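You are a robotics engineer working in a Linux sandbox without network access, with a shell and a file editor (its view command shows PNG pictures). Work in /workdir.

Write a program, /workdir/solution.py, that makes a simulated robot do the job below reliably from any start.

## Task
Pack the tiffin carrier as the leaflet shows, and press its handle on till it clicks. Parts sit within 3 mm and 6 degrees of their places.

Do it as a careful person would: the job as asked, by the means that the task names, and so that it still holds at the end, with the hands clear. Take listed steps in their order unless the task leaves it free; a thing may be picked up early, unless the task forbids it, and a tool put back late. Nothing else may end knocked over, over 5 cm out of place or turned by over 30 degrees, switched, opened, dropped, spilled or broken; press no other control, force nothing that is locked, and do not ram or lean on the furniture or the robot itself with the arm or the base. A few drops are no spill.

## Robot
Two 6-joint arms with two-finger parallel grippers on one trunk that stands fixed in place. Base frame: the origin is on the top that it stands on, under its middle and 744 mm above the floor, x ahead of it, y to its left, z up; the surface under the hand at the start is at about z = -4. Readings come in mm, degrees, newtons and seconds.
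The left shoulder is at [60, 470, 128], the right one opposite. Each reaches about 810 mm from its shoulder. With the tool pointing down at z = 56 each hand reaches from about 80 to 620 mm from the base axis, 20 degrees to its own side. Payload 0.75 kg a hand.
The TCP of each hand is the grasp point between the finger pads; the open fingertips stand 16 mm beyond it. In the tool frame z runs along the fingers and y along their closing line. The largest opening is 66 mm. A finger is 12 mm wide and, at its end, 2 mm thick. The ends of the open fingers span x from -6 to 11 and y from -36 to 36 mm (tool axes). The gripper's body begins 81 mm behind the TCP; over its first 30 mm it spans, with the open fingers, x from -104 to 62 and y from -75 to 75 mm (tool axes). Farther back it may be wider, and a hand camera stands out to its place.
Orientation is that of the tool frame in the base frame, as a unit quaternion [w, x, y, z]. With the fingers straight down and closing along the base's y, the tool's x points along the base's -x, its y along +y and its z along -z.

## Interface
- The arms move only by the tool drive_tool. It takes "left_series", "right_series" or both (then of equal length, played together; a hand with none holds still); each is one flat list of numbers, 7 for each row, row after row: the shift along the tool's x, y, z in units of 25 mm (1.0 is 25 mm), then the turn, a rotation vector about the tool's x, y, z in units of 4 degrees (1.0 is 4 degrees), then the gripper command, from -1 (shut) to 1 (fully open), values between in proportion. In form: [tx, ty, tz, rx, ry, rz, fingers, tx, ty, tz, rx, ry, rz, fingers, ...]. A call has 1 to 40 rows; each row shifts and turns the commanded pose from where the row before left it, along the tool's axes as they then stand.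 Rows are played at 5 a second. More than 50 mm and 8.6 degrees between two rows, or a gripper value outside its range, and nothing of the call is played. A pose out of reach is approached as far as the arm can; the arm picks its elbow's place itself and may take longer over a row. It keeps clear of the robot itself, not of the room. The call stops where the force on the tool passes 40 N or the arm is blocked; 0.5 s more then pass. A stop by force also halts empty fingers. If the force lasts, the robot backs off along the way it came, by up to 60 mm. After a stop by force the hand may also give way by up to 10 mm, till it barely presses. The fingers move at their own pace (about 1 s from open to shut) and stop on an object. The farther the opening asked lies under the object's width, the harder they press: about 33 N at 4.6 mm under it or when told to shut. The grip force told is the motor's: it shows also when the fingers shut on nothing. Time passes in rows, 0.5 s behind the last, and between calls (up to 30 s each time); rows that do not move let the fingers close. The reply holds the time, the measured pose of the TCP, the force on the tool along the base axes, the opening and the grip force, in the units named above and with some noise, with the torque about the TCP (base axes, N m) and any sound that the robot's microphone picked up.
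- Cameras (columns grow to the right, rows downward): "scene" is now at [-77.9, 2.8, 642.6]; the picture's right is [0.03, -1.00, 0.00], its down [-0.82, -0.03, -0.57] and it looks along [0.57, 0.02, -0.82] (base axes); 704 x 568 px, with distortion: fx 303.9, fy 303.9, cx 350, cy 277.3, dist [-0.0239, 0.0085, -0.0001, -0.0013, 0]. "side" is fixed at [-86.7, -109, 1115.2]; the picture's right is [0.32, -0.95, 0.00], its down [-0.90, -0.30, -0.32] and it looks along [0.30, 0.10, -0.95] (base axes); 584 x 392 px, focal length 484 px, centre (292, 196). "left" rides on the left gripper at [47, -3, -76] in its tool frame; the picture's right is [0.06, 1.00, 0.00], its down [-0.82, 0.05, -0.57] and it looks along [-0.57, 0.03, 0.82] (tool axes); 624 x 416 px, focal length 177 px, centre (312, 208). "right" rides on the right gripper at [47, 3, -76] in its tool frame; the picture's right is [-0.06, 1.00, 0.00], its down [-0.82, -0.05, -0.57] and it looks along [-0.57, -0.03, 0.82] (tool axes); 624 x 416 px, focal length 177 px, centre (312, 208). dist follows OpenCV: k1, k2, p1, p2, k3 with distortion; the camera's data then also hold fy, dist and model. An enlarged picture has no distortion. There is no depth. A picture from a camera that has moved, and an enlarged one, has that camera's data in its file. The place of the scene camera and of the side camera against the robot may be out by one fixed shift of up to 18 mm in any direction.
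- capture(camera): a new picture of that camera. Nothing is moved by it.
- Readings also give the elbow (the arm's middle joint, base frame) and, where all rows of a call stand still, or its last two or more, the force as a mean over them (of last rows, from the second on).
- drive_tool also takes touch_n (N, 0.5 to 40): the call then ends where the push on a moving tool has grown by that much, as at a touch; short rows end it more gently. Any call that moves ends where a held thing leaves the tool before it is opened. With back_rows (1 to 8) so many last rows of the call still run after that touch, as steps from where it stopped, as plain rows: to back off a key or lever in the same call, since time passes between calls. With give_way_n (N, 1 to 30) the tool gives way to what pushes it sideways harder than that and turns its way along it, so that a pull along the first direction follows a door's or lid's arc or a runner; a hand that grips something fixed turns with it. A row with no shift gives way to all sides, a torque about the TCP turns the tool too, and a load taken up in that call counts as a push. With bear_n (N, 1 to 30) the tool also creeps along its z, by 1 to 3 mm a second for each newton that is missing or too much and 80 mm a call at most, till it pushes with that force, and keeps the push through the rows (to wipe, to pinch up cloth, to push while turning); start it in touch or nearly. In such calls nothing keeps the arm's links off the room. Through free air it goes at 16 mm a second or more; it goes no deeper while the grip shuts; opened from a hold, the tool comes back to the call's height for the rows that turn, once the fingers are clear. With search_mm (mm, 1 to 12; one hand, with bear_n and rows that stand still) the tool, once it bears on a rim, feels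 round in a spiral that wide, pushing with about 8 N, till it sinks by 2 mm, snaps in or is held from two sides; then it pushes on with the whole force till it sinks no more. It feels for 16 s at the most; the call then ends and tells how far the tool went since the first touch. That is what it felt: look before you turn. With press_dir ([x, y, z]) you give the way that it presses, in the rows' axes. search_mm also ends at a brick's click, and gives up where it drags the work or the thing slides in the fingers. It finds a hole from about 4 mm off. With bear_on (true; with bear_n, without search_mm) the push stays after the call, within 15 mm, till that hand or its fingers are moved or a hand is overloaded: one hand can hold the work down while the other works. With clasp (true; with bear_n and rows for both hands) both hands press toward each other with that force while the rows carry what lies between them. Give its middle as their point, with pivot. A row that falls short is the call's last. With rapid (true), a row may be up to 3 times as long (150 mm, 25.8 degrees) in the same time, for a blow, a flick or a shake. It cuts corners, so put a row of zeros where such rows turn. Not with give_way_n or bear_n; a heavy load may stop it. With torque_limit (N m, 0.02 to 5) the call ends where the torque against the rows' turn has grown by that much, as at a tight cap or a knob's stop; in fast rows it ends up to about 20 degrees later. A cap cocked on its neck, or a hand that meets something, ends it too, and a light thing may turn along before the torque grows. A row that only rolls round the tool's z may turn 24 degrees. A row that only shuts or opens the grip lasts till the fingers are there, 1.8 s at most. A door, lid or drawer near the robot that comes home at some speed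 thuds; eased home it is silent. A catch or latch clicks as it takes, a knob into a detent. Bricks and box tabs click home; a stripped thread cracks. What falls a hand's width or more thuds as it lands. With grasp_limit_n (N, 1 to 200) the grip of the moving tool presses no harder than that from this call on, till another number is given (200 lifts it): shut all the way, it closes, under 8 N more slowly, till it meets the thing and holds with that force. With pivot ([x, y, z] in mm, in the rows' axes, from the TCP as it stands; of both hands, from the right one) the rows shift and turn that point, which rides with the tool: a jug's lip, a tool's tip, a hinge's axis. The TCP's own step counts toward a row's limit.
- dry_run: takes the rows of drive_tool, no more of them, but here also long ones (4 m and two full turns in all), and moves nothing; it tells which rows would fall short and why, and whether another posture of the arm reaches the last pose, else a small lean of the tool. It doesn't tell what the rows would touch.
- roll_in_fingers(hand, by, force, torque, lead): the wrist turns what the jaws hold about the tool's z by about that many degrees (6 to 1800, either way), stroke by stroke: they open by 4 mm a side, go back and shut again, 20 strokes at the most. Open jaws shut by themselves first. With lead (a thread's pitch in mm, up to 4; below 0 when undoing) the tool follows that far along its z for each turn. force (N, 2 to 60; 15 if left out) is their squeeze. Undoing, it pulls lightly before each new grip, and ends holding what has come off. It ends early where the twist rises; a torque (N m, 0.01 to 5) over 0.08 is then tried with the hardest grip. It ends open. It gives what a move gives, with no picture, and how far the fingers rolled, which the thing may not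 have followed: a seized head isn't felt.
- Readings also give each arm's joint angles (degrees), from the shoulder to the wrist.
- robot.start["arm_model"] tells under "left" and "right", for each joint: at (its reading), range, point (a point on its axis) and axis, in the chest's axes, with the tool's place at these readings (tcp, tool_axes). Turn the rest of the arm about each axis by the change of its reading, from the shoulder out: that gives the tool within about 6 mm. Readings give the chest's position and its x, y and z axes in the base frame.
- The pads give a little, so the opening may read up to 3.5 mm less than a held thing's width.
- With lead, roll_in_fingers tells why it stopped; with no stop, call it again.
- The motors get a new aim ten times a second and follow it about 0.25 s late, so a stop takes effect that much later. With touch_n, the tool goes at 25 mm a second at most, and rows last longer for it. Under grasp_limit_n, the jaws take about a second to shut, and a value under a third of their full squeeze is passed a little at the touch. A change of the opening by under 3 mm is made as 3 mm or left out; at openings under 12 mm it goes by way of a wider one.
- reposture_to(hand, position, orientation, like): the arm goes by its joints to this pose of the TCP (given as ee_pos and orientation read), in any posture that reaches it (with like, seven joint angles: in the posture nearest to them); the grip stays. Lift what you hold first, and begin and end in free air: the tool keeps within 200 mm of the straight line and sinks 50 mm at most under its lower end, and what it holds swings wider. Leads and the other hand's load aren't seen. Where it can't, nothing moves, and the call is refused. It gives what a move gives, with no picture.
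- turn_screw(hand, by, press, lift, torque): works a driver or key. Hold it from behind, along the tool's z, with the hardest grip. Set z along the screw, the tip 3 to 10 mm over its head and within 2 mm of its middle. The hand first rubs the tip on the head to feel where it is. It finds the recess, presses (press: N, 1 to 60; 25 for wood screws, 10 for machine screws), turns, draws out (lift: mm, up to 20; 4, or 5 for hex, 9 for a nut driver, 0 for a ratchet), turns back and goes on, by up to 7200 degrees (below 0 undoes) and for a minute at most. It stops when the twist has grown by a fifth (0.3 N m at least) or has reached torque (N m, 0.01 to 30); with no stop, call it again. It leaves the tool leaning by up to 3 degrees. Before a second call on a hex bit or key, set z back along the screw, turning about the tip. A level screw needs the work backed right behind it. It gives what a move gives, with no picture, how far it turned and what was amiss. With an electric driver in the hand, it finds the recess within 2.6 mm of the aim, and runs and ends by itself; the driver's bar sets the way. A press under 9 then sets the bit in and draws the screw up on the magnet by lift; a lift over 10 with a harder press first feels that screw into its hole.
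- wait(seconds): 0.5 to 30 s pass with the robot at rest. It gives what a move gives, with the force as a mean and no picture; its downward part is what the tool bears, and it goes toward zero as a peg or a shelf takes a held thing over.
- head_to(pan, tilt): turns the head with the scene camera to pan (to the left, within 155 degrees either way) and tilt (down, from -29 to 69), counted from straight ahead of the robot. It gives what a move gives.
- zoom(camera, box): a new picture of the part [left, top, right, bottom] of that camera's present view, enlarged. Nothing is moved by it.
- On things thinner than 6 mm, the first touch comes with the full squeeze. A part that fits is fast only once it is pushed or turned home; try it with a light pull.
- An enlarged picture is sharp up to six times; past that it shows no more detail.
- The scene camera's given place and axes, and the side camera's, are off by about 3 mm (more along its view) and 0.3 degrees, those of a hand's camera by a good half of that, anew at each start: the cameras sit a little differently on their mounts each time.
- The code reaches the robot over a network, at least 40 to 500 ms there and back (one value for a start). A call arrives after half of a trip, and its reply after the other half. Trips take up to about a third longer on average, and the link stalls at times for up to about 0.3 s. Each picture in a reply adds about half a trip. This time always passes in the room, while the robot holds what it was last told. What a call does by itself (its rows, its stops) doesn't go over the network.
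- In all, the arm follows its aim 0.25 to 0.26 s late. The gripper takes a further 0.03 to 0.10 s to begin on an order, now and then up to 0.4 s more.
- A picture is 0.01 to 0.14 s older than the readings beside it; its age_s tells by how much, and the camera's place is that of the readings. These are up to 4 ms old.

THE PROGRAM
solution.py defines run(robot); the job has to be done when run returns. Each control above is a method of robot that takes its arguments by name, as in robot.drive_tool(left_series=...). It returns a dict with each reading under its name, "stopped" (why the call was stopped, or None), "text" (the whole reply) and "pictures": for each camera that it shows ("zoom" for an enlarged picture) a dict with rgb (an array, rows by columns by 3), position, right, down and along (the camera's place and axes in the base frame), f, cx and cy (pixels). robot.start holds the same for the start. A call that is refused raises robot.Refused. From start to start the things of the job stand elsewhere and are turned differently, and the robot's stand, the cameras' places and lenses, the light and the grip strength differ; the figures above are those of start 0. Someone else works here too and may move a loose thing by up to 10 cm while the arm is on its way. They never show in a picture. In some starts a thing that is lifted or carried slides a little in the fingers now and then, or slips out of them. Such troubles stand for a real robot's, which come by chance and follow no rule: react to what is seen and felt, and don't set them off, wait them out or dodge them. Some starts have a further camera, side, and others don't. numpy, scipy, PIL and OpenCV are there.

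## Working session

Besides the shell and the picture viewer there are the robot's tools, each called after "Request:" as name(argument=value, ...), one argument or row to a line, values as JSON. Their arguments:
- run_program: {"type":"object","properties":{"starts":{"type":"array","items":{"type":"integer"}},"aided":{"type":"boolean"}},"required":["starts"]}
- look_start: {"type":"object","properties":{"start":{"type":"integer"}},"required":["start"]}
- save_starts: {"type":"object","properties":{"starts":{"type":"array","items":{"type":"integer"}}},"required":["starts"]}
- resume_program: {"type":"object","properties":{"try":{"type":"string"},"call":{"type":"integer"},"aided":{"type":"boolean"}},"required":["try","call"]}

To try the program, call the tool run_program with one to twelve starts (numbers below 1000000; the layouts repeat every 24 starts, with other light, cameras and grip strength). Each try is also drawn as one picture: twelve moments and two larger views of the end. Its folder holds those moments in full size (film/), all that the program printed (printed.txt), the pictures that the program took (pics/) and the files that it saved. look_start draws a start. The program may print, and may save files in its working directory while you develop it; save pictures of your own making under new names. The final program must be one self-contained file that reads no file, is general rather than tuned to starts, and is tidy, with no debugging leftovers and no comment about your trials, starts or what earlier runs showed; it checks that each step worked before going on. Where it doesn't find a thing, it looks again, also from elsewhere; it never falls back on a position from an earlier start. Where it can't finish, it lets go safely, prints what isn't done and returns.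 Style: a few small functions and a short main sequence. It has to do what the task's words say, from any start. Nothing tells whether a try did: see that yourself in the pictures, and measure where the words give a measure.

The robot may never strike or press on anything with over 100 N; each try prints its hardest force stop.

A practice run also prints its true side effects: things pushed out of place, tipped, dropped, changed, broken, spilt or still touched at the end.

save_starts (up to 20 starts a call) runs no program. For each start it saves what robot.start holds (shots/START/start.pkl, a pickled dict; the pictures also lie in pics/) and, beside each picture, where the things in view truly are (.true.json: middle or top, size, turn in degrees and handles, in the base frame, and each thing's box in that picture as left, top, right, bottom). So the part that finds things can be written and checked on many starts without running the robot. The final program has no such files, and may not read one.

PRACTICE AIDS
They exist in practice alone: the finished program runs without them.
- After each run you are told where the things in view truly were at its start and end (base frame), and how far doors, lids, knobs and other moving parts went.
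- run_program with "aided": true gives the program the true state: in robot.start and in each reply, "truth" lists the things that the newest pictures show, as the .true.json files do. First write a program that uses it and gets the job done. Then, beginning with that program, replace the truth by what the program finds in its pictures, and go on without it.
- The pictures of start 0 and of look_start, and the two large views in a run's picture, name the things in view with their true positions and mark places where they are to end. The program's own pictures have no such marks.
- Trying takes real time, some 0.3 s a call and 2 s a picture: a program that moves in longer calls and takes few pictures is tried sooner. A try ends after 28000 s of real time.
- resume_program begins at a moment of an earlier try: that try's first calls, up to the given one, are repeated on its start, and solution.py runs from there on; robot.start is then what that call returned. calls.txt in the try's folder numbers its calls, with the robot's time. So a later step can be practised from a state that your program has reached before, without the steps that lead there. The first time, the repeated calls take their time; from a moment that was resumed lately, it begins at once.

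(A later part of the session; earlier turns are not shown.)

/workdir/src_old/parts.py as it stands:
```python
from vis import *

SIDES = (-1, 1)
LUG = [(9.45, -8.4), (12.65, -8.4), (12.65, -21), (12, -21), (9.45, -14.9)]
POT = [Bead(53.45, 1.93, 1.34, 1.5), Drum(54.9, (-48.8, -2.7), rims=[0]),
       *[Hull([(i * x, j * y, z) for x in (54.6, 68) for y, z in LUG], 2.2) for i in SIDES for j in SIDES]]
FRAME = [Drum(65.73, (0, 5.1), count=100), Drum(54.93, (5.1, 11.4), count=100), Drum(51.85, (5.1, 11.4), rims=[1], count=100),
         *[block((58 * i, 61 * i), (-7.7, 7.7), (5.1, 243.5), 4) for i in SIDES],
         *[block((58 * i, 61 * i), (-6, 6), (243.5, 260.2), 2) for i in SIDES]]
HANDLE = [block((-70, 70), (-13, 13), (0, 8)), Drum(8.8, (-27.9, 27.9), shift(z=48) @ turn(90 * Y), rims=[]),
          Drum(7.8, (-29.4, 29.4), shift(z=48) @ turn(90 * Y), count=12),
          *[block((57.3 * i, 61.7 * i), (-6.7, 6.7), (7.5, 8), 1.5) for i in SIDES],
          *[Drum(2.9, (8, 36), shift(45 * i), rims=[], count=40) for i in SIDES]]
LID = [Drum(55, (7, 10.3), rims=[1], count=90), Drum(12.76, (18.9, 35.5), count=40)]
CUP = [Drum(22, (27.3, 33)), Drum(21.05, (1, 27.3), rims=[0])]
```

```bash
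cd /workdir && cat src/job.py
```

```text
from det import *
from plan import *


# ---------------------------------------------------------------- the robot and what it knows of the table

SEEN, STILL_SEEN = 0.42, 0.33
MAST = [Drum(45, (0, 600), count=24)], shift(-10)
ARM_BASE = [Drum(75, (0, 170), count=40), block((-100, 100), (-100, 100), (0, 20), 6)]


class Cell:
    def __init__(self, robot):
        self.robot, self.scene = robot, Camera(robot, "scene")
        self.arms = [Arm(robot, side) for side in ("left", "right")]
        for arm, other in zip(self.arms, self.arms[::-1]):
            arm.camera, arm.other = Camera(robot, arm.side, arm), other
        self.frame = Thing("frame", FOOT, UPRIGHTS)
        self.leaflet = Thing("leaflet", PANELS, attitudes=[[turn(angle * Z) @ turn(27 * Y) for angle in range(-20, 21, 2)]], tilts=3)
        self.parts = packing_list(self.frame)
        self.loose = [self.frame, self.leaflet, *self.parts]

    @property
    def table(self):
        return 0.0 if self.frame.pose is None else self.frame.pose[2, 3]

    def bodies(self, *without):
        """All that is known to stand or hang over the table, but for the things and arms named."""
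        things = [thing.body for thing in self.loose if thing.pose is not None and thing not in without]
        arms = [body for arm in self.arms if arm not in without for body in arm.bodies()]
        return things + arms

    def stow(self, part):
        """Counts a packed part as one with its base from now on."""
        self.loose.remove(part)
        part.base.contents += [moved(shape, inv(part.base.pose) @ part.pose, mute=True) for shape in part.plain + part.details]

    def clicked(self):
        return any(word in arm.sounds for arm in self.arms for word in ("click", "snap"))

    def planner(self, arm, part=None):
        fixed = [MAST] + [(ARM_BASE, shift(*each.shoulder[:2])) for each in self.arms]
        return Planner(arm, fixed + self.bodies(arm, part), self.table + BOARD)

    def travel(self, arm, pose):
        """Takes a hand to a pose by a way that is clear of everything."""
        risk, path = self.planner(arm, arm.load).route(arm.angles, pose, max(arm.opening, arm.fingers), arm.load, arm.hold)
        log('travel', arm.side, pose[:3, 3], 'risk', risk, arm.angles, arm.joints(pose))  # dev
        if risk >= 1:
            raise Trouble(f"the {arm.side} arm has no clear way")
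        arm.follow(path, 30 if arm.load else 42)

    def park(self, arm):
        pose = leaning((330, 470 * arm.sign, 300), 0, 0)
        if norm((pose - arm.pose)[:3, 3]) > 40:
            self.travel(arm, pose)

    def turn_head(self, pan):
        self.robot.head_to(pan=pan, tilt=55)
        self.scene.note(self.robot.capture(camera="scene"))

    def inspect(self, thing, camera, guess):
        """Looks closely whether the thing stands at the guess."""
        known = guess is thing.pose
        inside = known and thing in self.parts and thing.over_base()
        view, others = camera.look(cloud([(thing.shapes, guess)]), 30), self.bodies(thing, thing.base if inside else None)
        fit = Fit(thing.shapes, guess, [view], (2, 2, 0.05, 0.05, 0.05, 0.5), others, 3) if known and thing is self.frame else None
        if not fit or fit.support < SEEN:
            fit and show('still?', thing, fit)  # dev
            fit = recognise(thing, [guess], [view], others, 90)
        colour = 1 if inside or not thing.paint else painted(thing, fit.pose, view)
        show('inspect', thing, fit, colour)  # dev
        if fit.support > SEEN and colour > 0.35:
            thing.pose = fit.pose
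            return True

    def seek(self, thing, camera, views, closely):
        """Looks for a thing where it last stood, then all over the views."""
        if thing.pose is not None:
            scores = [] if closely else [score for view in views for score, _ in sweep(view, thing, [thing.pose], 4)]
            if max(scores, default=0) > 0.2 or self.inspect(thing, camera, thing.pose):
                return True
        tiles = np.array(list(product(range(130, 600, 140), range(-630, 631, 140), [self.table])))
        taken = self.bodies(thing, self.leaflet, *self.arms)
        for attitudes in thing.attitudes:
            found = [item for view in views for item in sweep(view, thing, [shift(*tile) @ attitude for tile in tiles[view.shows(tiles, -40)] for attitude in attitudes], 72)]
            found = [(score, pose) for score, pose in found if all(norm((pose - place)[:2, 3]) > 45 for _, place in taken)]
            if any(self.inspect(thing, camera, guess) for guess in best_places(found, 3, 25)):
                return True

    def survey(self, *wanted):
        """Notes where things stand now; for those wanted, it also looks from elsewhere."""
        missing = [thing for thing in self.loose if all(thing is not arm.load for arm in self.arms)]
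        for camera, pan in [(self.scene, 0), (self.scene, 25), (self.scene, -25), *[(arm.camera, 0) for arm in self.arms]]:
            if pan:
                self.turn_head(pan)
            views = camera.overview()
            missing = [thing for thing in missing if not self.seek(thing, camera, views, thing in wanted) and thing in wanted]
            if pan:
                self.turn_head(0)
            if not missing:
                return
        raise Trouble(f"the {missing[0].name} is not to be seen")

    def sight(self, arm, thing, within):
        """Learns from the hand's camera where the hand truly is against a thing that has been found."""
        view, others = arm.camera.look(cloud([thing.body]), 30), self.screens(thing)
        guesses = acquire(thing, thing.pose, view, others) if within > 10 else [thing.pose]
        fit = best_fit(Fit(thing.shapes, guess, [view], (15, 15, 15, *thing.wobble), others, 7) for guess in guesses)
        true = thing.pose @ inv(fit.pose) @ arm.pose
        show('sight', thing, fit, (true - arm.pose)[:3, 3], rotvec(inv(arm.pose) @ true))  # dev
        if fit.support < SEEN or norm((true - arm.pose)[:3, 3]) > within:
            raise Trouble(f"the {thing.name} is not where it was")
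        arm.mend(true)

    def screens(self, thing):
        """The bodies that may hide a thing from a hand's camera; a pot does not hide what is put into it."""
        base = getattr(thing, "base", None)
        return self.bodies(thing, None if base is self.frame else base)

    def watch(self, arm):
        """Sets a free hand where its camera looks along the frame's uprights, as a second eye."""
        heading = wrap(bearing(self.frame.pose[:2, 0]) - 90, 180) - 65 * arm.sign
        arm.fingers = 66
        self.travel(arm, shift(*self.frame.pose[:3, 3]) @ turn(heading * Z) @ leaning((-175, 0, 385), 0, 37))
        self.sight(arm, self.frame, 40)

    def track(self, arm, part, afresh=False):
        """Measures the part that an arm is placing, and the base that it is going into."""
        base = part.base
        camera = arm.other.camera if base is self.frame else arm.camera
        near, whole = camera.look(cloud([part.body]), 35 if afresh else 20), camera.look(cloud([base.body]), 10)
        fit = Fit(part.shapes, part.pose, [near], (5, 5, 5, *part.wobble), self.screens(part), 4)
        if afresh or fit.support < SEEN:
            other = recognise(part, acquire(part, part.pose, near, self.screens(part)), [near], self.screens(part), 30)
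            log('  wide', fit.support, other.support, (other.pose - fit.pose)[:3, 3])  # dev
            fit = other if other.support > fit.support + 0.02 else fit
        show('track', part, fit)  # dev
        if fit.support < STILL_SEEN:
            raise Trouble(f"the {part.name} is not seen over the {base.name}")
        part.pose = fit.pose
        fit = Fit(base.shapes, base.pose, [near, whole], (2, 2, 2, *[min(1, base.tilts)] * 2, 1), self.bodies(base), 4)
        show(' base', base, fit, (fit.pose - base.pose)[:3, 3], rotvec(fit.pose @ inv(base.pose)))  # dev
        if fit.support < STILL_SEEN:
            raise Trouble(f"the {base.name} is not where it was")
        base.pose = fit.pose
        if part.play < 1:
            self.cross_check(part, near.eye)
        log('  misfit', (inv(base.pose) @ part.pose)[:3, 3], min((rotvec(inv(base.pose) @ part.pose @ spin) for spin in part.turns), key=norm))  # dev

    def cross_check(self, part, eye):
        """Sets a part's distance from the eye that has measured it right by the scene camera, which looks across."""
        view, place = self.scene.look(cloud([part.body]), 40), part.pose[:3, 3]
        fits = [Fit(thing.shapes, thing.pose, [view], (2, 2, 2, 1, 0.3, 1), self.bodies(thing), 3) for thing in (part, part.base)]
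        gap = fits[0].pose[:3, 3] - apply(fits[1].pose @ inv(part.base.pose), place)
        ray, across = unit(place - eye), unit(np.cross(place - view.eye, Z))
        show(' cross', part, fits[0], gap, ray * (gap @ across) / (ray @ across))  # dev
        show(' cross', part.base, fits[1], apply(fits[1].pose @ inv(part.base.pose), place) - place)  # dev


# ---------------------------------------------------------------- the steps of the job

def get_ready(cell):
    """Draws both hands back from over the table, finds the frame and learns from it where the hands truly are."""
    for arm in cell.arms:
        arm.move(shift(*60 * unit((arm.shoulder - arm.pose[:3, 3])[:2]), 30) @ arm.pose, 25, tries=1)
        cell.park(arm)
    cell.turn_head(0)
    cell.survey(cell.frame)
    for arm in cell.arms:
        cell.watch(arm)
        cell.park(arm)


def approach(cell, arm, part, grasp):
    """Brings the open hand before a part, finding its way by its own camera."""
    arm.fingers = part.opening
    cell.travel(arm, part.pose @ grasp @ BACK)
    cell.sight(arm, part, 30)
    arm.move(part.pose @ grasp @ shift(z=-30))
    cell.sight(arm, part, 8)


def check_hold(arm):
    if not arm.holds():
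        raise Trouble(f"the {arm.load.name} is not between the fingers")
    arm.load.pose = arm.pose @ arm.hold


def pick(arm, part, grasp):
    arm.move(part.pose @ grasp, 8, within=1.2)
    arm.load, arm.hold = part, inv(arm.pose) @ part.pose
    arm.grip(0, grasp_limit_n=part.squeeze)
    check_hold(arm)
    arm.move(part.lifted() @ inv(arm.hold), 12, within=5)
    check_hold(arm)


def let_go(arm):
    arm.ease()
    opening, arm.load, arm.hold = min(66, arm.load.width + 12), None, None
    arm.grip(opening)
    arm.move(arm.pose @ BACK, 10, tries=1)


def measure(cell, arm, afresh=False):
    """Sees how the held part lies in the fingers and over its base."""
    check_hold(arm)
    cell.track(arm, arm.load, afresh)
    log('  inhand', (inv(arm.load.pose) @ arm.pose)[:3, 3], (arm.load.pose - arm.pose @ arm.hold)[:3, 3], rotvec(arm.load.pose @ inv(arm.pose @ arm.hold)))  # dev
    arm.hold = inv(arm.pose) @ arm.load.pose


def lower(cell, arm, part, spin):
    """Brings the part over its base and down into it, setting it right by the pictures at each stop."""
    def aim(height):
        return part.base.pose @ shift(z=height) @ spin @ inv(arm.hold)

    def line_up(height):
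        for attempt in range(6):
            arm.move(aim(height), 10, within=0.6 * part.play)
            measure(cell, arm)
            if part.misfit() < part.play * (1 + attempt / 8):
                return
        raise Trouble(f"the {part.name} does not come into line")

    cell.travel(arm, aim(part.stops[0] + HOVER))
    measure(cell, arm, afresh=True)
    if cell.planner(arm, part).straight([aim(part.stops[0]), aim(part.seat)], part.width) >= 1:
        raise Trouble(f"the {part.name} has turned too far in the fingers")
    for height in part.stops[:-1]:
        line_up(height)
    for _ in range(3):
        line_up(part.stops[-1])
        for _ in range(3):
            arm.push(aim(part.seat - 3))
            measure(cell, arm)
            if not 1.5 < part.height() < 8:
                break
        if part.height() < 2.5:
            return
        arm.ease()
    raise Trouble(f"the {part.name} does not go down")


def pack(cell, part):
    """Puts one part into its place and sees that it sits there."""
    cell.survey(part, part.base)
    arms = sorted(cell.arms, key=lambda arm: -arm.sign * part.pose[1, 3])
    arm, grasp, spin = choose_hand([cell.planner(arm, part) for arm in arms], part)
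    if part.base is cell.frame:
        cell.watch(arm.other)
    approach(cell, arm, part, grasp)
    if part.over_base():
        cell.track(arm, part, afresh=True)
        if part.seated():
            return
        cell.sight(arm, part, 30)
    else:
        part.home = part.pose
    pick(arm, part, grasp)
    if part.base is cell.frame:
        cell.sight(arm.other, cell.frame, 8)
    lower(cell, arm, part, spin)
    let_go(arm)
    cell.track(arm, part)
    if not part.seated():
        raise Trouble(f"the {part.name} does not sit in its place")


def press_home(cell, handle):
    """Presses on the handle's grip, which lies in the gap between the fingertips, harder and harder till it clicks."""
    if cell.clicked():
        return
    cell.survey(handle, cell.frame)
    options = [(arm, spin @ touch) for arm in cell.arms for spin in handle.turns for touch in PRESSES]
    arm, touch = min(options, key=lambda option: cell.planner(option[0], handle).straight([handle.pose @ option[1] @ BACK, handle.pose @ option[1]], handle.opening))
    log('===== press', arm.side, 180 - tilt(touch))  # dev
    approach(cell, arm, handle, touch)
    arm.grip(7, grasp_limit_n=200)
    arm.move(handle.pose @ shift(z=8) @ touch, 8, within=1)
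    for _ in range(10):
        arm.push(handle.pose @ shift(z=-7) @ touch)
        if cell.clicked():
            break
    arm.ease()
    arm.move(handle.pose @ shift(z=30) @ touch, tries=1)
    if not cell.clicked():
        raise Trouble("the handle has not clicked")


def put_back(cell, arm):
    """Sets a held part down where it came from, or else straight below."""
    part = arm.load
    arm.ease()
    arm.grip(0)
    part.pose = arm.pose @ arm.hold
    if arm.holds():
        with suppress(Trouble):
            if part.over_base():
                arm.move(part.lifted() @ inv(arm.hold), 10, tries=1)
            cell.survey()
            cell.travel(arm, shift(z=85) @ part.home @ inv(arm.hold))
        part.pose = arm.pose @ arm.hold
        with suppress(Trouble):
            arm.move(part.landed() @ inv(arm.hold), 8, tries=2)
    part.pose = part.landed()
    let_go(arm)


def back_off(cell):
    """Gets the hands empty and out of the way."""
    for arm in cell.arms:
        with suppress(Trouble, cell.robot.Refused):
            if arm.load:
                put_back(cell, arm)
            elif cell.planner(arm).risk([arm.angles]) > 0.3:
                arm.ease()
                arm.move(arm.pose @ shift(z=-50), tries=1)
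    for arm in cell.arms:
        with suppress(Trouble, cell.robot.Refused):
            cell.park(arm)


def persist(step, cell, *things):
    """Does a step, beginning it anew where something goes wrong; tells whether it worked."""
    checkpoint(cell)  # dev
    for _ in range(5):
        try:
            step(cell, *things)
            return True
        except (Trouble, cell.robot.Refused) as trouble:
            print(f"Setback: {trouble}")
            log('TROUBLE', trouble)  # dev
        finally:
            back_off(cell)
    return False


def run(robot):
    robot = Counting(robot)  # dev
    cell = Cell(robot)
    handle = cell.parts[-1]
    if not persist(get_ready, cell):
        return print("Not done: nothing is packed.")
    for number, part in enumerate(cell.parts):
        if not persist(pack, cell, part):
            return print("Not done: still to be packed are the " + ", ".join(left.name for left in cell.parts[number:]) + ".")
        if part is not handle:
            cell.stow(part)
    if not persist(press_home, cell, handle):
        return print("Not done: all is packed, but the handle has not clicked.")
    print("The tiffin carrier is packed, and its handle has clicked.")
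```

```bash
cd /workdir && cat src/parts.py src/plan.py
```

```text
from vis import *


# ---------------------------------------------------------------- the carrier's parts

LUG = [(9.45, -8.4), (12.7, -8.4), (12.7, -20.9), (12, -20.9), (9.45, -15.2)]
POT = [Bead(53.45, 1.86, 1.35), Drum(54.86, (-48.8, -2.7), rims=[0], count=90), Drum(48.5, (-56.4, -48.8), rims=[0])]
LUGS = [Hull([(i * x, j * y, z) for x in (54.6, 68) for y, z in LUG], 2.2) for i in SIDES for j in SIDES]
FOOT = [Drum(65.83, (0, 5.1), count=100), Drum(54.8, (5.1, 11.85), count=100), Drum(51.85, (5.1, 11.85), rims=[1], count=100)]
TIP = Hull([(i * x, j * y, z) for i in SIDES for j in SIDES for x, y, z in ((1.4, 6.1, 243), (1.4, 6.1, 259.6), (0.2, 4.8, 261))], 1.5)
UPRIGHTS = [moved(shape, shift(59.45 * i)) for i in SIDES for shape in (block((-1.4, 1.4), (-7.95, 7.95), (5.1, 243), 4), TIP)]
LID = [Drum(55, (6.9, 10.15), count=90), Drum(48.4, (0, 6.9), rims=[0]), Drum(12.3, (18.5, 35.5), count=40)]
CUP = [Drum(22, (27, 33)), Drum(21.1, (0.8, 27), rims=[0])]
GRIP = shift(z=48) @ turn(90 * Y)
HANDLE = [block((-70, 70), (-13.05, 13.05), (0, 7.9)), Drum(8.87, (-27.9, 27.9), GRIP, rims=[]), Drum(7, (-29.9, 29.9), GRIP, count=12),
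          *[block((57.3 * i, 61.6 * i), (-6.7, 6.7), (7.4, 7.9), 1.5) for i in SIDES],
          *[Drum(2.9, (8, 36), shift(44.95 * i), rims=[], count=40) for i in SIDES]]
PANELS = [block((-1, 0), (y, y + 100), (z, z + 134.5), 6) for y in (-200, -100, 0, 100) for z in (9, 143.5)]
TIPS, BOARD, HOVER = 261, 10, 20


class Thing:
    """Something on the table.

    It is first sought by its plain shapes, in each of its attitudes, and by its paint (the drum that has it, hue, spread
    of hue, least saturation, most brightness); the details then tell how it is turned.
    """

    def __init__(self, name, plain, details=(), attitudes=([np.eye(4)],), paint=None, tilts=0.4, wobble=3):
        self.name, self.plain, self.details, self.attitudes, self.tilts = name, list(plain), list(details), attitudes, tilts
        self.paint, self.wobble, self.contents, self.pose = paint, [wobble] * 3, [], None

    @property
    def shapes(self):
        return self.plain + self.details + self.contents

    @property
    def body(self):
        return self.shapes, self.pose


class Part(Thing):
    """A thing to be packed.

    It looks the same at each of its turns. The fingers come open by opening, and it is width thick between them. It goes
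    into base, to the height seat, and is looked at from each of the heights stops on its way down.
    """

    def __init__(self, name, plain, details, attitudes, paint, *, turns, grasps, opening, width, base, seat, stops, play=1.5, squeeze=200, tilts=5, wobble=3):
        super().__init__(name, plain, details, attitudes, paint, tilts, wobble)
        self.turns, self.grasps, self.opening, self.width = [turn(angle * Z) for angle in turns], grasps, opening, width
        self.base, self.seat, self.stops, self.play, self.squeeze, self.home = base, seat, stops, play, squeeze, None

    def over_base(self):
        return norm((self.pose - self.base.pose)[:2, 3]) < 40

    def height(self):
        """How far it is above its seat."""
        return (inv(self.base.pose) @ self.pose)[2, 3] - self.seat

    def misfit(self):
        """The more of how far (mm) it is off the axis of its base and how far (degrees) it is turned from its place."""
        pose = inv(self.base.pose) @ self.pose
        angle = tilt(pose) if len(self.turns) > 2 else min(norm(rotvec(pose @ spin)) for spin in self.turns)
        return max(norm(pose[:2, 3]), angle)

    def seated(self):
        return self.misfit() < 3 and abs(self.height()) < 2.5

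    def lifted(self):
        """Where it goes once it is gripped: up and out of its base, and to the level unless it lay on its side."""
        rise = self.stops[0] + HOVER - self.seat - self.height() if self.over_base() else 85
        return shift(z=rise) @ (levelling(self.pose) if tilt(self.pose) < 30 else np.eye(4)) @ self.pose

    def landed(self):
        """Where it comes to rest straight below."""
        return shift(z=-self.height() if self.over_base() else (self.home - self.pose)[2, 3]) @ self.pose


def either_way(grasps):
    return [grasp @ turn(roll * Z) for grasp in grasps for roll in (0, 180)]


PRESSES = either_way([leaning((0, 0, 56), 0, lean) @ shift(-7, 0, -14) for lean in (25, 35, 45)])


def pot(colour, paint, frame, tier):
    """A pot is pinched by its wall, at a slant that takes the hand down between the uprights."""
    seat = 62 + 50 * tier
    grasps = [turn(side * angle * Z) @ leaning((53.5, 0, -1), -90 * side, lean)
              for side in SIDES for angle in (36, 42, 48) for lean in (36, 42, 48, 54)]
    stops = [TIPS + 70, TIPS + 30, *np.linspace(TIPS - 10, seat + 14, max(2, 4 - tier))]
    return Part(colour + " pot", POT, LUGS, [[shift(z=BOARD + 55)]], (POT[1], *paint), turns=(0, 180), grasps=either_way(grasps),
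                opening=40, width=4, base=frame, seat=seat, stops=stops)


def packing_list(frame):
    """The parts in the leaflet's order."""
    paints = dict(yellow=(50, 18, 0.3, 999), green=(110, 30, 0.2, 999), blue=(212, 35, 0.1, 999), pink=(4, 18, 0.25, 999))
    yellow, green, blue, pink = [pot(colour, paints[colour], frame, tier) for tier, colour in enumerate(paints)]
    cup = Part("sauce cup", CUP, [], [[shift(z=BOARD - 2)]], (Drum(21, (0, 24)), 4, 25, 0.6, 140), turns=range(0, 360, 15),
               grasps=[leaning((0, 0, 28), 0, lean) @ shift(-1, 0, -10) for lean in (0, 10, 20, 30)],
               opening=64, width=42, base=pink, seat=-45.5, stops=[15, -24], play=1, squeeze=12, tilts=0.3, wobble=0.15)
    lid = Part("lid", LID, [], [[shift(z=BOARD - 2)]], (Drum(5, (24, 35)), 135, 70, 0.1, 120), turns=range(0, 360, 10),
               grasps=[leaning((0, 0, 29), 0, lean) @ shift(-1, 0, -6) for lean in (20, 30, 40, 50)],
               opening=50, width=25, base=frame, seat=205, stops=[TIPS + 15, 222])
    stands = [shift(z=BOARD - 2) @ turn(angle * Z) for angle in range(0, 180, 6)]
    lies = [shift(z=16) @ turn(angle * Z) @ turn(90 * X) for angle in range(0, 360, 6)]
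    grasps = [shift(z=48) @ turn(roll * X) @ leaning((0, 0, 0), 0, lean) @ shift(-1, 0, -2)
              for roll in range(-90, 91, 15) for lean in (0, 15, 30, 45)]
    handle = Part("handle", HANDLE, [], [stands, lies], (HANDLE[1], 15, 30, 0.3, 100), turns=(0, 180), grasps=either_way(grasps),
                  opening=44, width=17, base=frame, seat=245.5, stops=[TIPS + 6], play=0.8)
    return [yellow, green, blue, cup, pink, lid, handle]
from arm import *


# ---------------------------------------------------------------- choosing grasps and ways

BACK = shift(z=-70)


class Planner:
    """Weighs an arm's ways by how near they come to the table, to other bodies and to the ends of its joints."""

    def __init__(self, arm, bodies, floor):
        self.arm, self.points, self.floor = arm, cloud(bodies), floor

    def gap(self, shapes, pose):
        local = apply(inv(pose), self.points)
        local = local[np.sum(local**2, 1) < 300**2]
        gaps = [shape.distance(apply(inv(shape.pose), local)).min(initial=99) for shape in shapes]
        return min(gaps), cloud([(shapes, pose)])[:, 2].min() - self.floor + 8

    def risk(self, path, opening=None, load=None, hold=None):
        """Near 0 for a path with room to spare, 1 or more for one that touches something or is out of reach."""
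        worst = 0.0 if abs(np.diff(path, axis=0)).max(initial=0) < 40 else 2.0
        for q in path:
            margins = np.r_[q - LOWEST, HIGHEST - q]
            if worst > 1 or margins.min() < 0:
                return 2.0
            bodies = self.arm.bodies(q, opening) + ([(load.shapes, self.arm.tool(q) @ hold)] if load else [])
            margins = np.append(margins, [self.gap(*body) for body in bodies])
            worst = max(worst, norm(np.exp(-margins / 10)))
        return worst

    def swing(self, a, b, hold):
        """The way from a to b with all joints turning evenly; what is held level at both ends is kept level."""
        path = np.linspace(a, b, int(abs((b - a) * [3, 3, 2, 1, 1, 1]).max() / 8) + 2)
        if hold is None or max(tilt(self.arm.tool(q) @ hold) for q in (a, b)) > 8:
            return path
        tools = [self.arm.tool(q) for q in path[1:]]
        return self.arm.trace([levelling(tool @ hold) @ tool for tool in tools[:-1]] + tools[-1:], a)

    def route(self, start, pose, opening=None, load=None, hold=None):
        """The risk and the path of the best way to a pose: at once, or by a point in the free air on the arm's own side."""
        arm, goal = self.arm, self.arm.joints(pose)
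        paths = [self.swing(start, goal, hold)]
        middle, high = arm.tool(paths[0][len(paths[0]) // 2]), self.floor + TIPS + 110
        places = [(*arm.tool(q)[:2, 3], z) for q in (start, goal) for z in (high - 150, high)]
        for place in places + list(product((230, 330), (180 * arm.sign, 330 * arm.sign), (high - 120, high))):
            via = arm.joints(shift(*place - middle[:3, 3]) @ middle)
            paths.append(np.vstack([self.swing(start, via, hold), self.swing(via, goal, hold)]))
        best = 9.0, 2.0, None
        for length, path in sorted(((abs(np.diff(p, axis=0) * [3, 3, 2, 1, 1, 1]).max(1).sum(), p) for p in paths), key=lambda item: item[0]):
            if length / 4000 < best[0] and abs(path[-1] - goal).max() < 1:
                risk = self.risk(path[1:], opening, load, hold)
                best = min(best, (risk + length / 4000, risk, path), key=lambda item: item[0])
        return best[1:]

    def straight(self, poses, opening):
        """The risk of going straight from each of the poses to the next."""
        start = self.arm.joints(poses[0])
        if self.risk([start], opening) > 1:
            return 2.0
        path = self.arm.trace([pose for a, b in zip(poses, poses[1:]) for pose in line(a, b)], start)
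        return self.risk(path, opening)


def choose_grasp(planner, part):
    """The least risky way to take a part and to seat it: the risk, the tool in the part's axes, the part's turn in its base."""
    options = []
    for grasp in part.grasps:
        ends = []
        for spin in part.turns:
            above, seated = (part.base.pose @ shift(z=z) @ spin @ grasp for z in (part.stops[0] + HOVER, part.seat))
            ends.append((planner.straight([above, seated, seated @ BACK], part.width + 10), spin))
        ends = sorted((end for end in ends if end[0] < 1), key=lambda end: end[0])[:2]
        for spin in part.turns if ends else []:
            tool = part.pose @ spin @ grasp
            risk = planner.straight([tool @ BACK, tool, part.lifted() @ spin @ grasp], part.opening)
            slant = (180 - tilt(grasp)) / 500
            options += [(risk + end + slant, spin @ grasp, last @ inv(spin)) for end, last in ends if risk < 1]
    best = 9.0, None, None
    for risk, grasp, spin in sorted(options, key=lambda option: option[0])[:12]:
        if risk + 0.15 < best[0]:
            start = planner.arm.joints(part.lifted() @ grasp)
            above = part.base.pose @ shift(z=part.stops[0] + HOVER) @ spin @ grasp
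            carry = planner.route(start, above, part.width, part, inv(grasp))[0]
            if carry < 1 and risk + carry < best[0]:
                best = risk + carry, grasp, spin
    return best


def choose_hand(planners, part):
    """The arm, grasp and turn for a part; a further arm is weighed only where the first has little room."""
    best = 9.0, None, None, None
    for planner in planners:
        if best[0] > 0.9:
            best = min(best, (*choose_grasp(planner, part), planner.arm), key=lambda option: option[0])
    risk, grasp, spin, arm = best
    if grasp is None:
        raise Trouble(f"there is no room to take the {part.name}")
    log('=====', part.name, arm.side, risk, 'lean', 180 - tilt(grasp), grasp[:3, 3], 'up', grasp[2, 0] < 0.01)  # dev
    return arm, grasp, spin
```

```bash
cd /workdir && cat src/vis.py src/det.py
```

```text
from geo import *


# ---------------------------------------------------------------- shapes: their edges and what they hide

def circle(radius, z, count):
    """Points round the z axis, and the tangents there."""
    angle = (np.arange(count) + 0.5) * 2 * np.pi / count
    out = np.stack([np.cos(angle), np.sin(angle), 0 * angle], 1)
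    return radius * out + z * Z, np.cross(Z, out)


def segment(a, b, count):
    part = (np.arange(count)[:, None] + 0.7) / (count + 0.4)
    return a + part * (b - a), np.tile(unit(b - a), (count, 1))


def edge(points, tangents, aside=0.0, shade=0.0):
    """Rows of point, tangent, mm to one side in the picture, and the side that is lighter (0: either)."""
    return np.c_[points, tangents, np.full(len(points), aside), np.full(len(points), shade)]


class Hull:
    """A convex solid with these corners, and edge points pitch apart. It hides all within halo of it."""

    mute = False

    def __init__(self, corners, pitch=3.0, halo=-0.1):
        hull, found = ConvexHull(np.array(corners, float)), []
        self.planes, self.pose, self.halo = np.unique(hull.equations.round(6), axis=0), np.eye(4), halo
        for i, neighbours in enumerate(hull.neighbors):
            for j in neighbours[neighbours > i]:
                if hull.equations[i, :3] @ hull.equations[j, :3] < 0.85:
                    a, b = hull.points[np.intersect1d(hull.simplices[i], hull.simplices[j])]
                    found.append(edge(*segment(a, b, round(norm(b - a) / pitch))))
        self.creases = np.vstack(found)
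        self.points = np.vstack([hull.points, self.creases[::3, :3]])

    def edges(self, eye):
        return self.creases

    def span(self, points, rays):
        """From where to where each ray runs inside the shape."""
        rate = self.planes[:, :3] @ rays.T
        meets = -(self.planes[:, :3] @ points.T + self.planes[:, 3:] - self.halo) / rate
        return np.where(rate < 0, meets, -np.inf).max(0), np.where(rate > 0, meets, np.inf).min(0)

    def distance(self, points):
        return (self.planes[:, :3] @ points.T + self.planes[:, 3:]).max(0)


def block(x, y, z, *more):
    return Hull(list(product(x, y, z)), *more)


class Drum:
    """A cylinder about z; rims tells which of its two ends show as edges."""

    mute = False

    def __init__(self, radius, z, pose=np.eye(4), rims=(0, 1), count=60):
        self.radius, self.z, self.pose, self.count = radius, z, pose, count
        self.rims = [edge(*circle(radius, z[k], count)) for k in rims]
        self.points = np.vstack([circle(radius, height, count // 2)[0] for height in np.arange(z[1], z[0], -20)])

    def edges(self, eye):
        spread = np.degrees(np.arccos(min(1, self.radius / norm(eye[:2]))))
        feet = [apply(turn((bearing(eye) + side * spread) * Z), self.radius * X) for side in SIDES]
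        count = int(np.ptp(self.z) / 2.5) if np.ptp(self.z) > 12 else 0
        return np.vstack(self.rims + [edge(*segment(foot + self.z[0] * Z, foot + self.z[1] * Z, count)) for foot in feet])

    def face(self, eye):
        """Some points on the side that is turned to the eye."""
        return np.array([apply(turn((bearing(eye) + angle) * Z), [self.radius, 0, np.interp(part, (0, 1), self.z)])
                         for angle in (-30, 0, 30) for part in (0.3, 0.7)])

    def span(self, points, rays):
        flat = np.sum(rays[:, :2] ** 2, 1)
        middle = -np.sum(points[:, :2] * rays[:, :2], 1) / flat
        half = np.sqrt(np.maximum(0, middle**2 - (norm(points[:, :2]) ** 2 - (self.radius - 0.1) ** 2) / flat))
        ends = np.sort([(z - points[:, 2]) / rays[:, 2] for z in (self.z[0] + 0.1, self.z[1] - 0.1)], 0)
        return np.maximum(middle - half, ends[0]), np.minimum(middle + half, ends[1])

    def distance(self, points):
        x, y, z = points.T
        return np.maximum(np.hypot(x, y) - self.radius, np.maximum(self.z[0] - z, z - self.z[1]))


class Bead(Drum):
    """The dark rim of a pot: a ring of this half width and half height, with its top at z = 0."""

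    def __init__(self, radius, width, height):
        super().__init__(radius - width, (-2 * height, -height))
        self.middle, self.half = circle(radius, -height, 90), (width, height)

    def edges(self, eye):
        points, tangents = self.middle
        up = abs(unit(np.cross(tangents, eye - points))[:, 2])
        aside = np.linalg.norm(np.c_[np.sqrt(1 - up**2), up] * self.half, 1.5, axis=1)
        return np.vstack([edge(points, tangents, side * aside, side) for side in SIDES])


def moved(shape, pose, mute=False):
    """A copy of a shape at another pose; a mute one hides things but shows no edges."""
    shape = copy(shape)
    shape.pose, shape.mute = pose @ shape.pose, mute
    return shape


def cloud(bodies):
    """Points all over the bodies; a body is a pair of shapes and pose."""
    return np.vstack([apply(pose @ shape.pose, shape.points) for shapes, pose in bodies for shape in shapes])


def hidden(points, eye, bodies):
    """Which of the points the bodies hide from the eye."""
    covered = np.zeros(len(points), bool)
    for shapes, pose in bodies:
        for shape in shapes:
            back = inv(pose @ shape.pose)
            local = apply(back, points)
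            enter, leave = shape.span(local, apply(back, eye) - local + 1e-9)
            covered |= (np.maximum(enter, 0) < leave) & (leave < 1)
    return covered


def edges_seen(shapes, pose, eye, others=()):
    """The edges of a body that show from the eye, in the body's axes."""
    rows = []
    for shape in shapes:
        if not shape.mute:
            found = shape.edges(apply(inv(pose @ shape.pose), eye))
            rows.append(np.c_[apply(shape.pose, found[:, :3]), found[:, 3:6] @ shape.pose[:3, :3].T, found[:, 6:]])
    rows = np.vstack(rows)
    return rows[~hidden(apply(pose, rows[:, :3]), eye, [(shapes, pose), *others])]


# ---------------------------------------------------------------- pictures, and fitting shapes to them

def camera_pose(picture):
    pose = shift(*picture["position"])
    pose[:3, :3] = Rotation.from_matrix(np.column_stack([picture[k] for k in ("right", "down", "along")])).as_matrix()
    return pose


class View:
    """A picture with its camera; mend carries the camera's reported place to its true one."""
    count = -1  # dev

    def __init__(self, picture, mend=np.eye(4)):
        self.pose, self.f = mend @ camera_pose(picture), picture["f"]
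        self.eye, self.centre = self.pose[:3, 3], np.array([picture["cx"], picture["cy"]]) - 0.5
        self.rgb = cv2.GaussianBlur(np.asarray(picture["rgb"], np.float32), (0, 0), 0.7)
        self.size = np.array(self.rgb.shape[1::-1])
        self.index = View.count  # dev

    def resized(self, factor):
        small = copy(self)
        small.rgb = cv2.resize(self.rgb, None, fx=factor, fy=factor, interpolation=cv2.INTER_AREA)
        small.f, small.centre, small.size = self.f * factor, (self.centre + 0.5) * factor - 0.5, np.array(small.rgb.shape[1::-1])
        return small

    def scale(self, points):
        """Pixels to a millimetre at these points."""
        return self.f / np.maximum(1, (points - self.eye) @ self.pose[:3, 2])

    def pixels(self, points):
        return self.centre + (points - self.eye) @ self.pose[:3, :2] * self.scale(points)[..., None]

    def shows(self, points, margin=3):
        pixels = self.pixels(points)
        return np.all((pixels > margin) & (pixels < self.size - 1 - margin), -1)

    def sample(self, pixels, image):
        return cv2.remap(image, np.float32(pixels), None, cv2.INTER_LINEAR, borderMode=cv2.BORDER_REPLICATE)


class Outline:
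    """The edges of a body that one view should show, and the picture's edges within reach (mm) of each."""

    def __init__(self, view, shapes, pose, others, reach):
        rows = edges_seen(shapes, pose, view.eye, others)
        rows = rows[view.shows(apply(pose, rows[:, :3]))]
        points = apply(pose, rows[:, :3])
        self.view, self.local, self.scale, self.origin = view, rows[:, :3], view.scale(points), view.pixels(points)
        along = (view.pixels(points + 0.1 * rows[:, 3:6] @ pose[:3, :3].T) - self.origin) / 0.1
        self.normal, self.aside = unit(along)[:, ::-1] * [1, -1], rows[:, 6] * self.scale
        self.length = np.minimum(1, norm(along) / self.scale)
        if len(rows):
            self.scan(unit(along), rows[:, 7], int(reach * np.median(self.scale)) + 4)

    def scan(self, along, shade, reach):
        steps = np.arange(-reach - 2, reach + 3)
        across = self.origin[:, None] + (self.aside[:, None] + steps)[..., None] * self.normal[:, None]
        strips = np.array([self.view.sample(across + k * along[:, None], self.view.rgb) for k in (-3, -1.5, 0, 1.5, 3)])
        profile = strips.mean(0)
        slope = (profile[:, 2:] - profile[:, :-2]) / 2
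        size = norm(slope) * (shade[:, None] * slope.sum(2) >= 0)
        before, here, after = size[:, :-2], size[:, 1:-1], size[:, 2:]
        clean = np.maximum(0, here - norm(strips[4] - strips[0])[:, 2:-2] / 4)
        faint = 2 + 0.015 * norm(profile[:, 2:-2])
        self.weight = (here > before) * (here >= after) * clean**2 / (clean**2 + faint**2)
        self.offset = steps[2:-2] + np.clip((after - before) / (4 * here - 2 * before - 2 * after + 1e-6), -1, 1)

    def moved(self, pose):
        return np.sum((self.view.pixels(apply(pose, self.local)) - self.origin) * self.normal, 1)

    def pull(self, pose, blur):
        """For each edge point, the pixels to the picture's edge nearby, and how surely there is one."""
        gap = self.offset - self.moved(pose)[:, None]
        weight = self.weight * np.exp(-0.5 * (gap / np.maximum(0.9, blur * self.scale)[:, None]) ** 2)
        total = weight.sum(1)
        return (weight * gap).sum(1) / (total + 1e-9), np.minimum(1, total)


def outlines(views, shapes, pose, others, reach):
    return [o for o in (Outline(view, shapes, pose, others, reach) for view in views) if len(o.local)]


class Fit:
    """A body's pose, fitted to the views from a guess that is good to about slack (three mm, three degrees).

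    Edges are looked for within about reach (mm); support is the share of them that the pictures show.
    """

    def __init__(self, shapes, guess, views, slack, others=(), reach=4.0):
        twist, stiffness = np.zeros(6), np.diag(1 / np.square(slack, dtype=float))
        for blur in np.geomspace(reach / 2, 0.25, max(2, round(2 * np.log(2 * reach)))):
            self.outlines = outlines(views, shapes, guess @ nudge(twist), others, 3 * blur)
            probes = [guess @ nudge(twist + step) for step in 0.01 * np.eye(6)]
            slopes = [np.stack([o.moved(probe) for probe in probes], 1) / 0.01 for o in self.outlines]
            for _ in range(4):
                matrix, vector = stiffness.copy(), -stiffness @ twist
                for outline, slope in zip(self.outlines, slopes):
                    gap, outline.sure = outline.pull(guess @ nudge(twist), blur)
                    weighted = slope.T * outline.sure * outline.length / (3 + (2 * blur * outline.scale) ** 2)
                    matrix, vector = matrix + weighted @ slope, vector + weighted @ gap
                twist += np.linalg.solve(matrix, vector)
        self.pose = guess @ nudge(twist)
        self.args = shapes, guess, views, slack, others, reach  # dev
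        self.support = sum(o.sure @ o.length for o in self.outlines) / (sum(o.length.sum() for o in self.outlines) + 10)
from parts import *


# ---------------------------------------------------------------- finding things in pictures

@lru_cache(2)
def edge_maps(view):
    """For each of twelve directions, how much more clearly than its surroundings each pixel has an edge that way."""
    dy, dx = np.gradient(np.log(view.rgb + 20), axis=(0, 1))
    field = ndimage.gaussian_filter(((dx + 1j * dy) ** 2).sum(2), 0.8)
    strength, angle, maps = abs(field) / (abs(field) + 0.004), np.angle(field), []
    for k in range(12):
        clear = cv2.dilate(strength * np.exp(-5 - 5 * np.cos(angle - k * np.pi / 6)), np.ones((3, 3)))
        maps.append(np.pad((cv2.GaussianBlur(clear, (0, 0), 1) - cv2.blur(clear, (31, 31)))[1:-1, 1:-1], 1))
    return np.float32(maps)


def paint_map(view, hue, spread, saturation, brightness):
    h, s, v = cv2.split(cv2.cvtColor(view.rgb, cv2.COLOR_RGB2HSV))
    match = np.exp(-0.5 * (wrap(h - hue) / spread) ** 2) * np.minimum(1, s / saturation) ** 2 / (1 + (v / brightness) ** 6)
    return cv2.dilate(match, np.ones((3, 3)))


def painted_points(thing, pose, eye):
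    place = pose @ thing.paint[0].pose
    return apply(place, thing.paint[0].face(apply(inv(place), eye)))


def painted(thing, pose, view):
    """How well, from 0 to 1, the picture has the thing's colour where the thing would be."""
    return view.sample(view.pixels(painted_points(thing, pose, view.eye))[None], paint_map(view, *thing.paint[1:])).mean()


def sweep(view, thing, poses, span, others=()):
    """Where the picture looks like the thing: pairs of score and pose, from the poses shifted on the level by up to span."""
    paint = paint_map(view, *thing.paint[1:]) if thing.paint and not others else None
    steps = np.array(list(product(range(-span, span, 4), range(-span, span, 4), [0])))
    found = []

    def cells(points):
        x, y, z = np.float32(apply(inv(view.pose), points)).T[..., None] + np.float32(steps @ view.pose[:3, :3]).T[:, None]
        return [np.clip(w / np.maximum(z, 1) * view.f + view.centre[i] + 0.5, 0, view.size[i] - 1).astype(int) for w, i in ((y, 1), (x, 0))]

    for pose in poses:
        rows = edges_seen(thing.plain + thing.contents, pose, view.eye, others)
        rows = rows[:: len(rows) // 70 + 1]
        points = apply(pose, rows[:, :3])
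        along = view.pixels(points + rows[:, 3:6] @ pose[:3, :3].T) - view.pixels(points)
        score = edge_maps(view)[(np.rint(bearing(along.T) / 15).astype(int)[:, None] % 12, *cells(points))].sum(0) / (len(rows) + 1)
        if paint is not None:
            score *= paint[tuple(cells(painted_points(thing, pose, view.eye)))].mean(0)
        peaks = ndimage.maximum_filter(score.reshape(span // 2, -1), 9).ravel()
        found += [(score[i], shift(*steps[i]) @ pose) for i in np.flatnonzero((score == peaks) & (score > 0.13))]
    return found


def best_places(found, count, apart):
    best = []
    for _, pose in sorted(found, key=lambda item: -item[0]):
        if len(best) < count and all(norm((pose - other)[:3, 3]) > apart for other in best):
            best.append(pose)
    return best


def best_fit(fits):
    return max(fits, key=lambda fit: fit.support)


def recognise(thing, guesses, views, others, turned):
    """The best fit from rough guesses, which may be turned wrongly about the thing's axis by up to so many degrees."""
    slack, plain = (15, 15, 15, thing.tilts, thing.tilts, 5), thing.plain + thing.contents
    fit = best_fit(Fit(plain, guess, views, slack, others, 7) for guess in guesses)
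    if not thing.details:
        return fit

    def promise(pose):
        return sum((o.pull(pose, 0.7)[1] - 0.35) @ o.length for o in outlines(views, thing.details, pose, [(plain, pose), *others], 2))

    guesses = sorted((fit.pose @ turn(angle * Z) for angle in range(-turned, turned + 1, 2)), key=promise)
    return best_fit(Fit(thing.shapes, guess, views, slack, others, 2.5) for guess in guesses[-3:])


def acquire(thing, guess, view, others):
    """Rough guesses at the pose of a thing that is within some centimetres and degrees of guess."""
    small = view.resized(min(1, 0.6 / view.scale(guess[:3, 3])))
    poses = [shift(z=z) @ guess @ turn(lean) for z in range(-24, 25, 8) for lean in (0 * X, 4 * X, -4 * X, 4 * Y, -4 * Y)]
    return [guess] + best_places(sweep(small, thing, poses, 40, others), 4, 7)


class Camera:
    def __init__(self, robot, name, arm=None):
        self.robot, self.name, self.arm = robot, name, arm
        self.note(robot.start)

    def note(self, reply):
        self.whole = View(reply["pictures"][self.name], inv(self.arm.reading) if self.arm else np.eye(4))

    def zoom(self, box):
        reply = self.robot.zoom(camera=self.name, box=np.ravel(box).astype(int).tolist())
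        TRUTH.update({t['name']: t for t in reply.get('truth', [])})  # dev
        View.count += 1  # dev
        return View(reply["pictures"]["zoom"], self.arm.pose @ inv(self.arm.reading) if self.arm else np.eye(4))

    def look(self, points, margin=20):
        """An enlarged picture of these points, with a margin (mm) round them."""
        points, size = apply(inv(self.arm.pose), points) if self.arm else points, self.whole.size
        pixels, margin = self.whole.pixels(points), margin * np.median(self.whole.scale(points))
        corners = np.clip([pixels.min(0) - margin, pixels.max(0) + margin], 0, size)
        half = size / 2 * max(1 / 6, *(corners[1] - corners[0]) / size)
        middle = np.clip(corners.mean(0), half, size - half)
        return self.zoom([middle - half, middle + half])

    def overview(self):
        return [self.zoom(self.whole.size * box) for box in ([(0, 0.21), (0.58, 0.79)], [(0.42, 0.21), (1, 0.79)])]


TRUTH = {}  # dev
```

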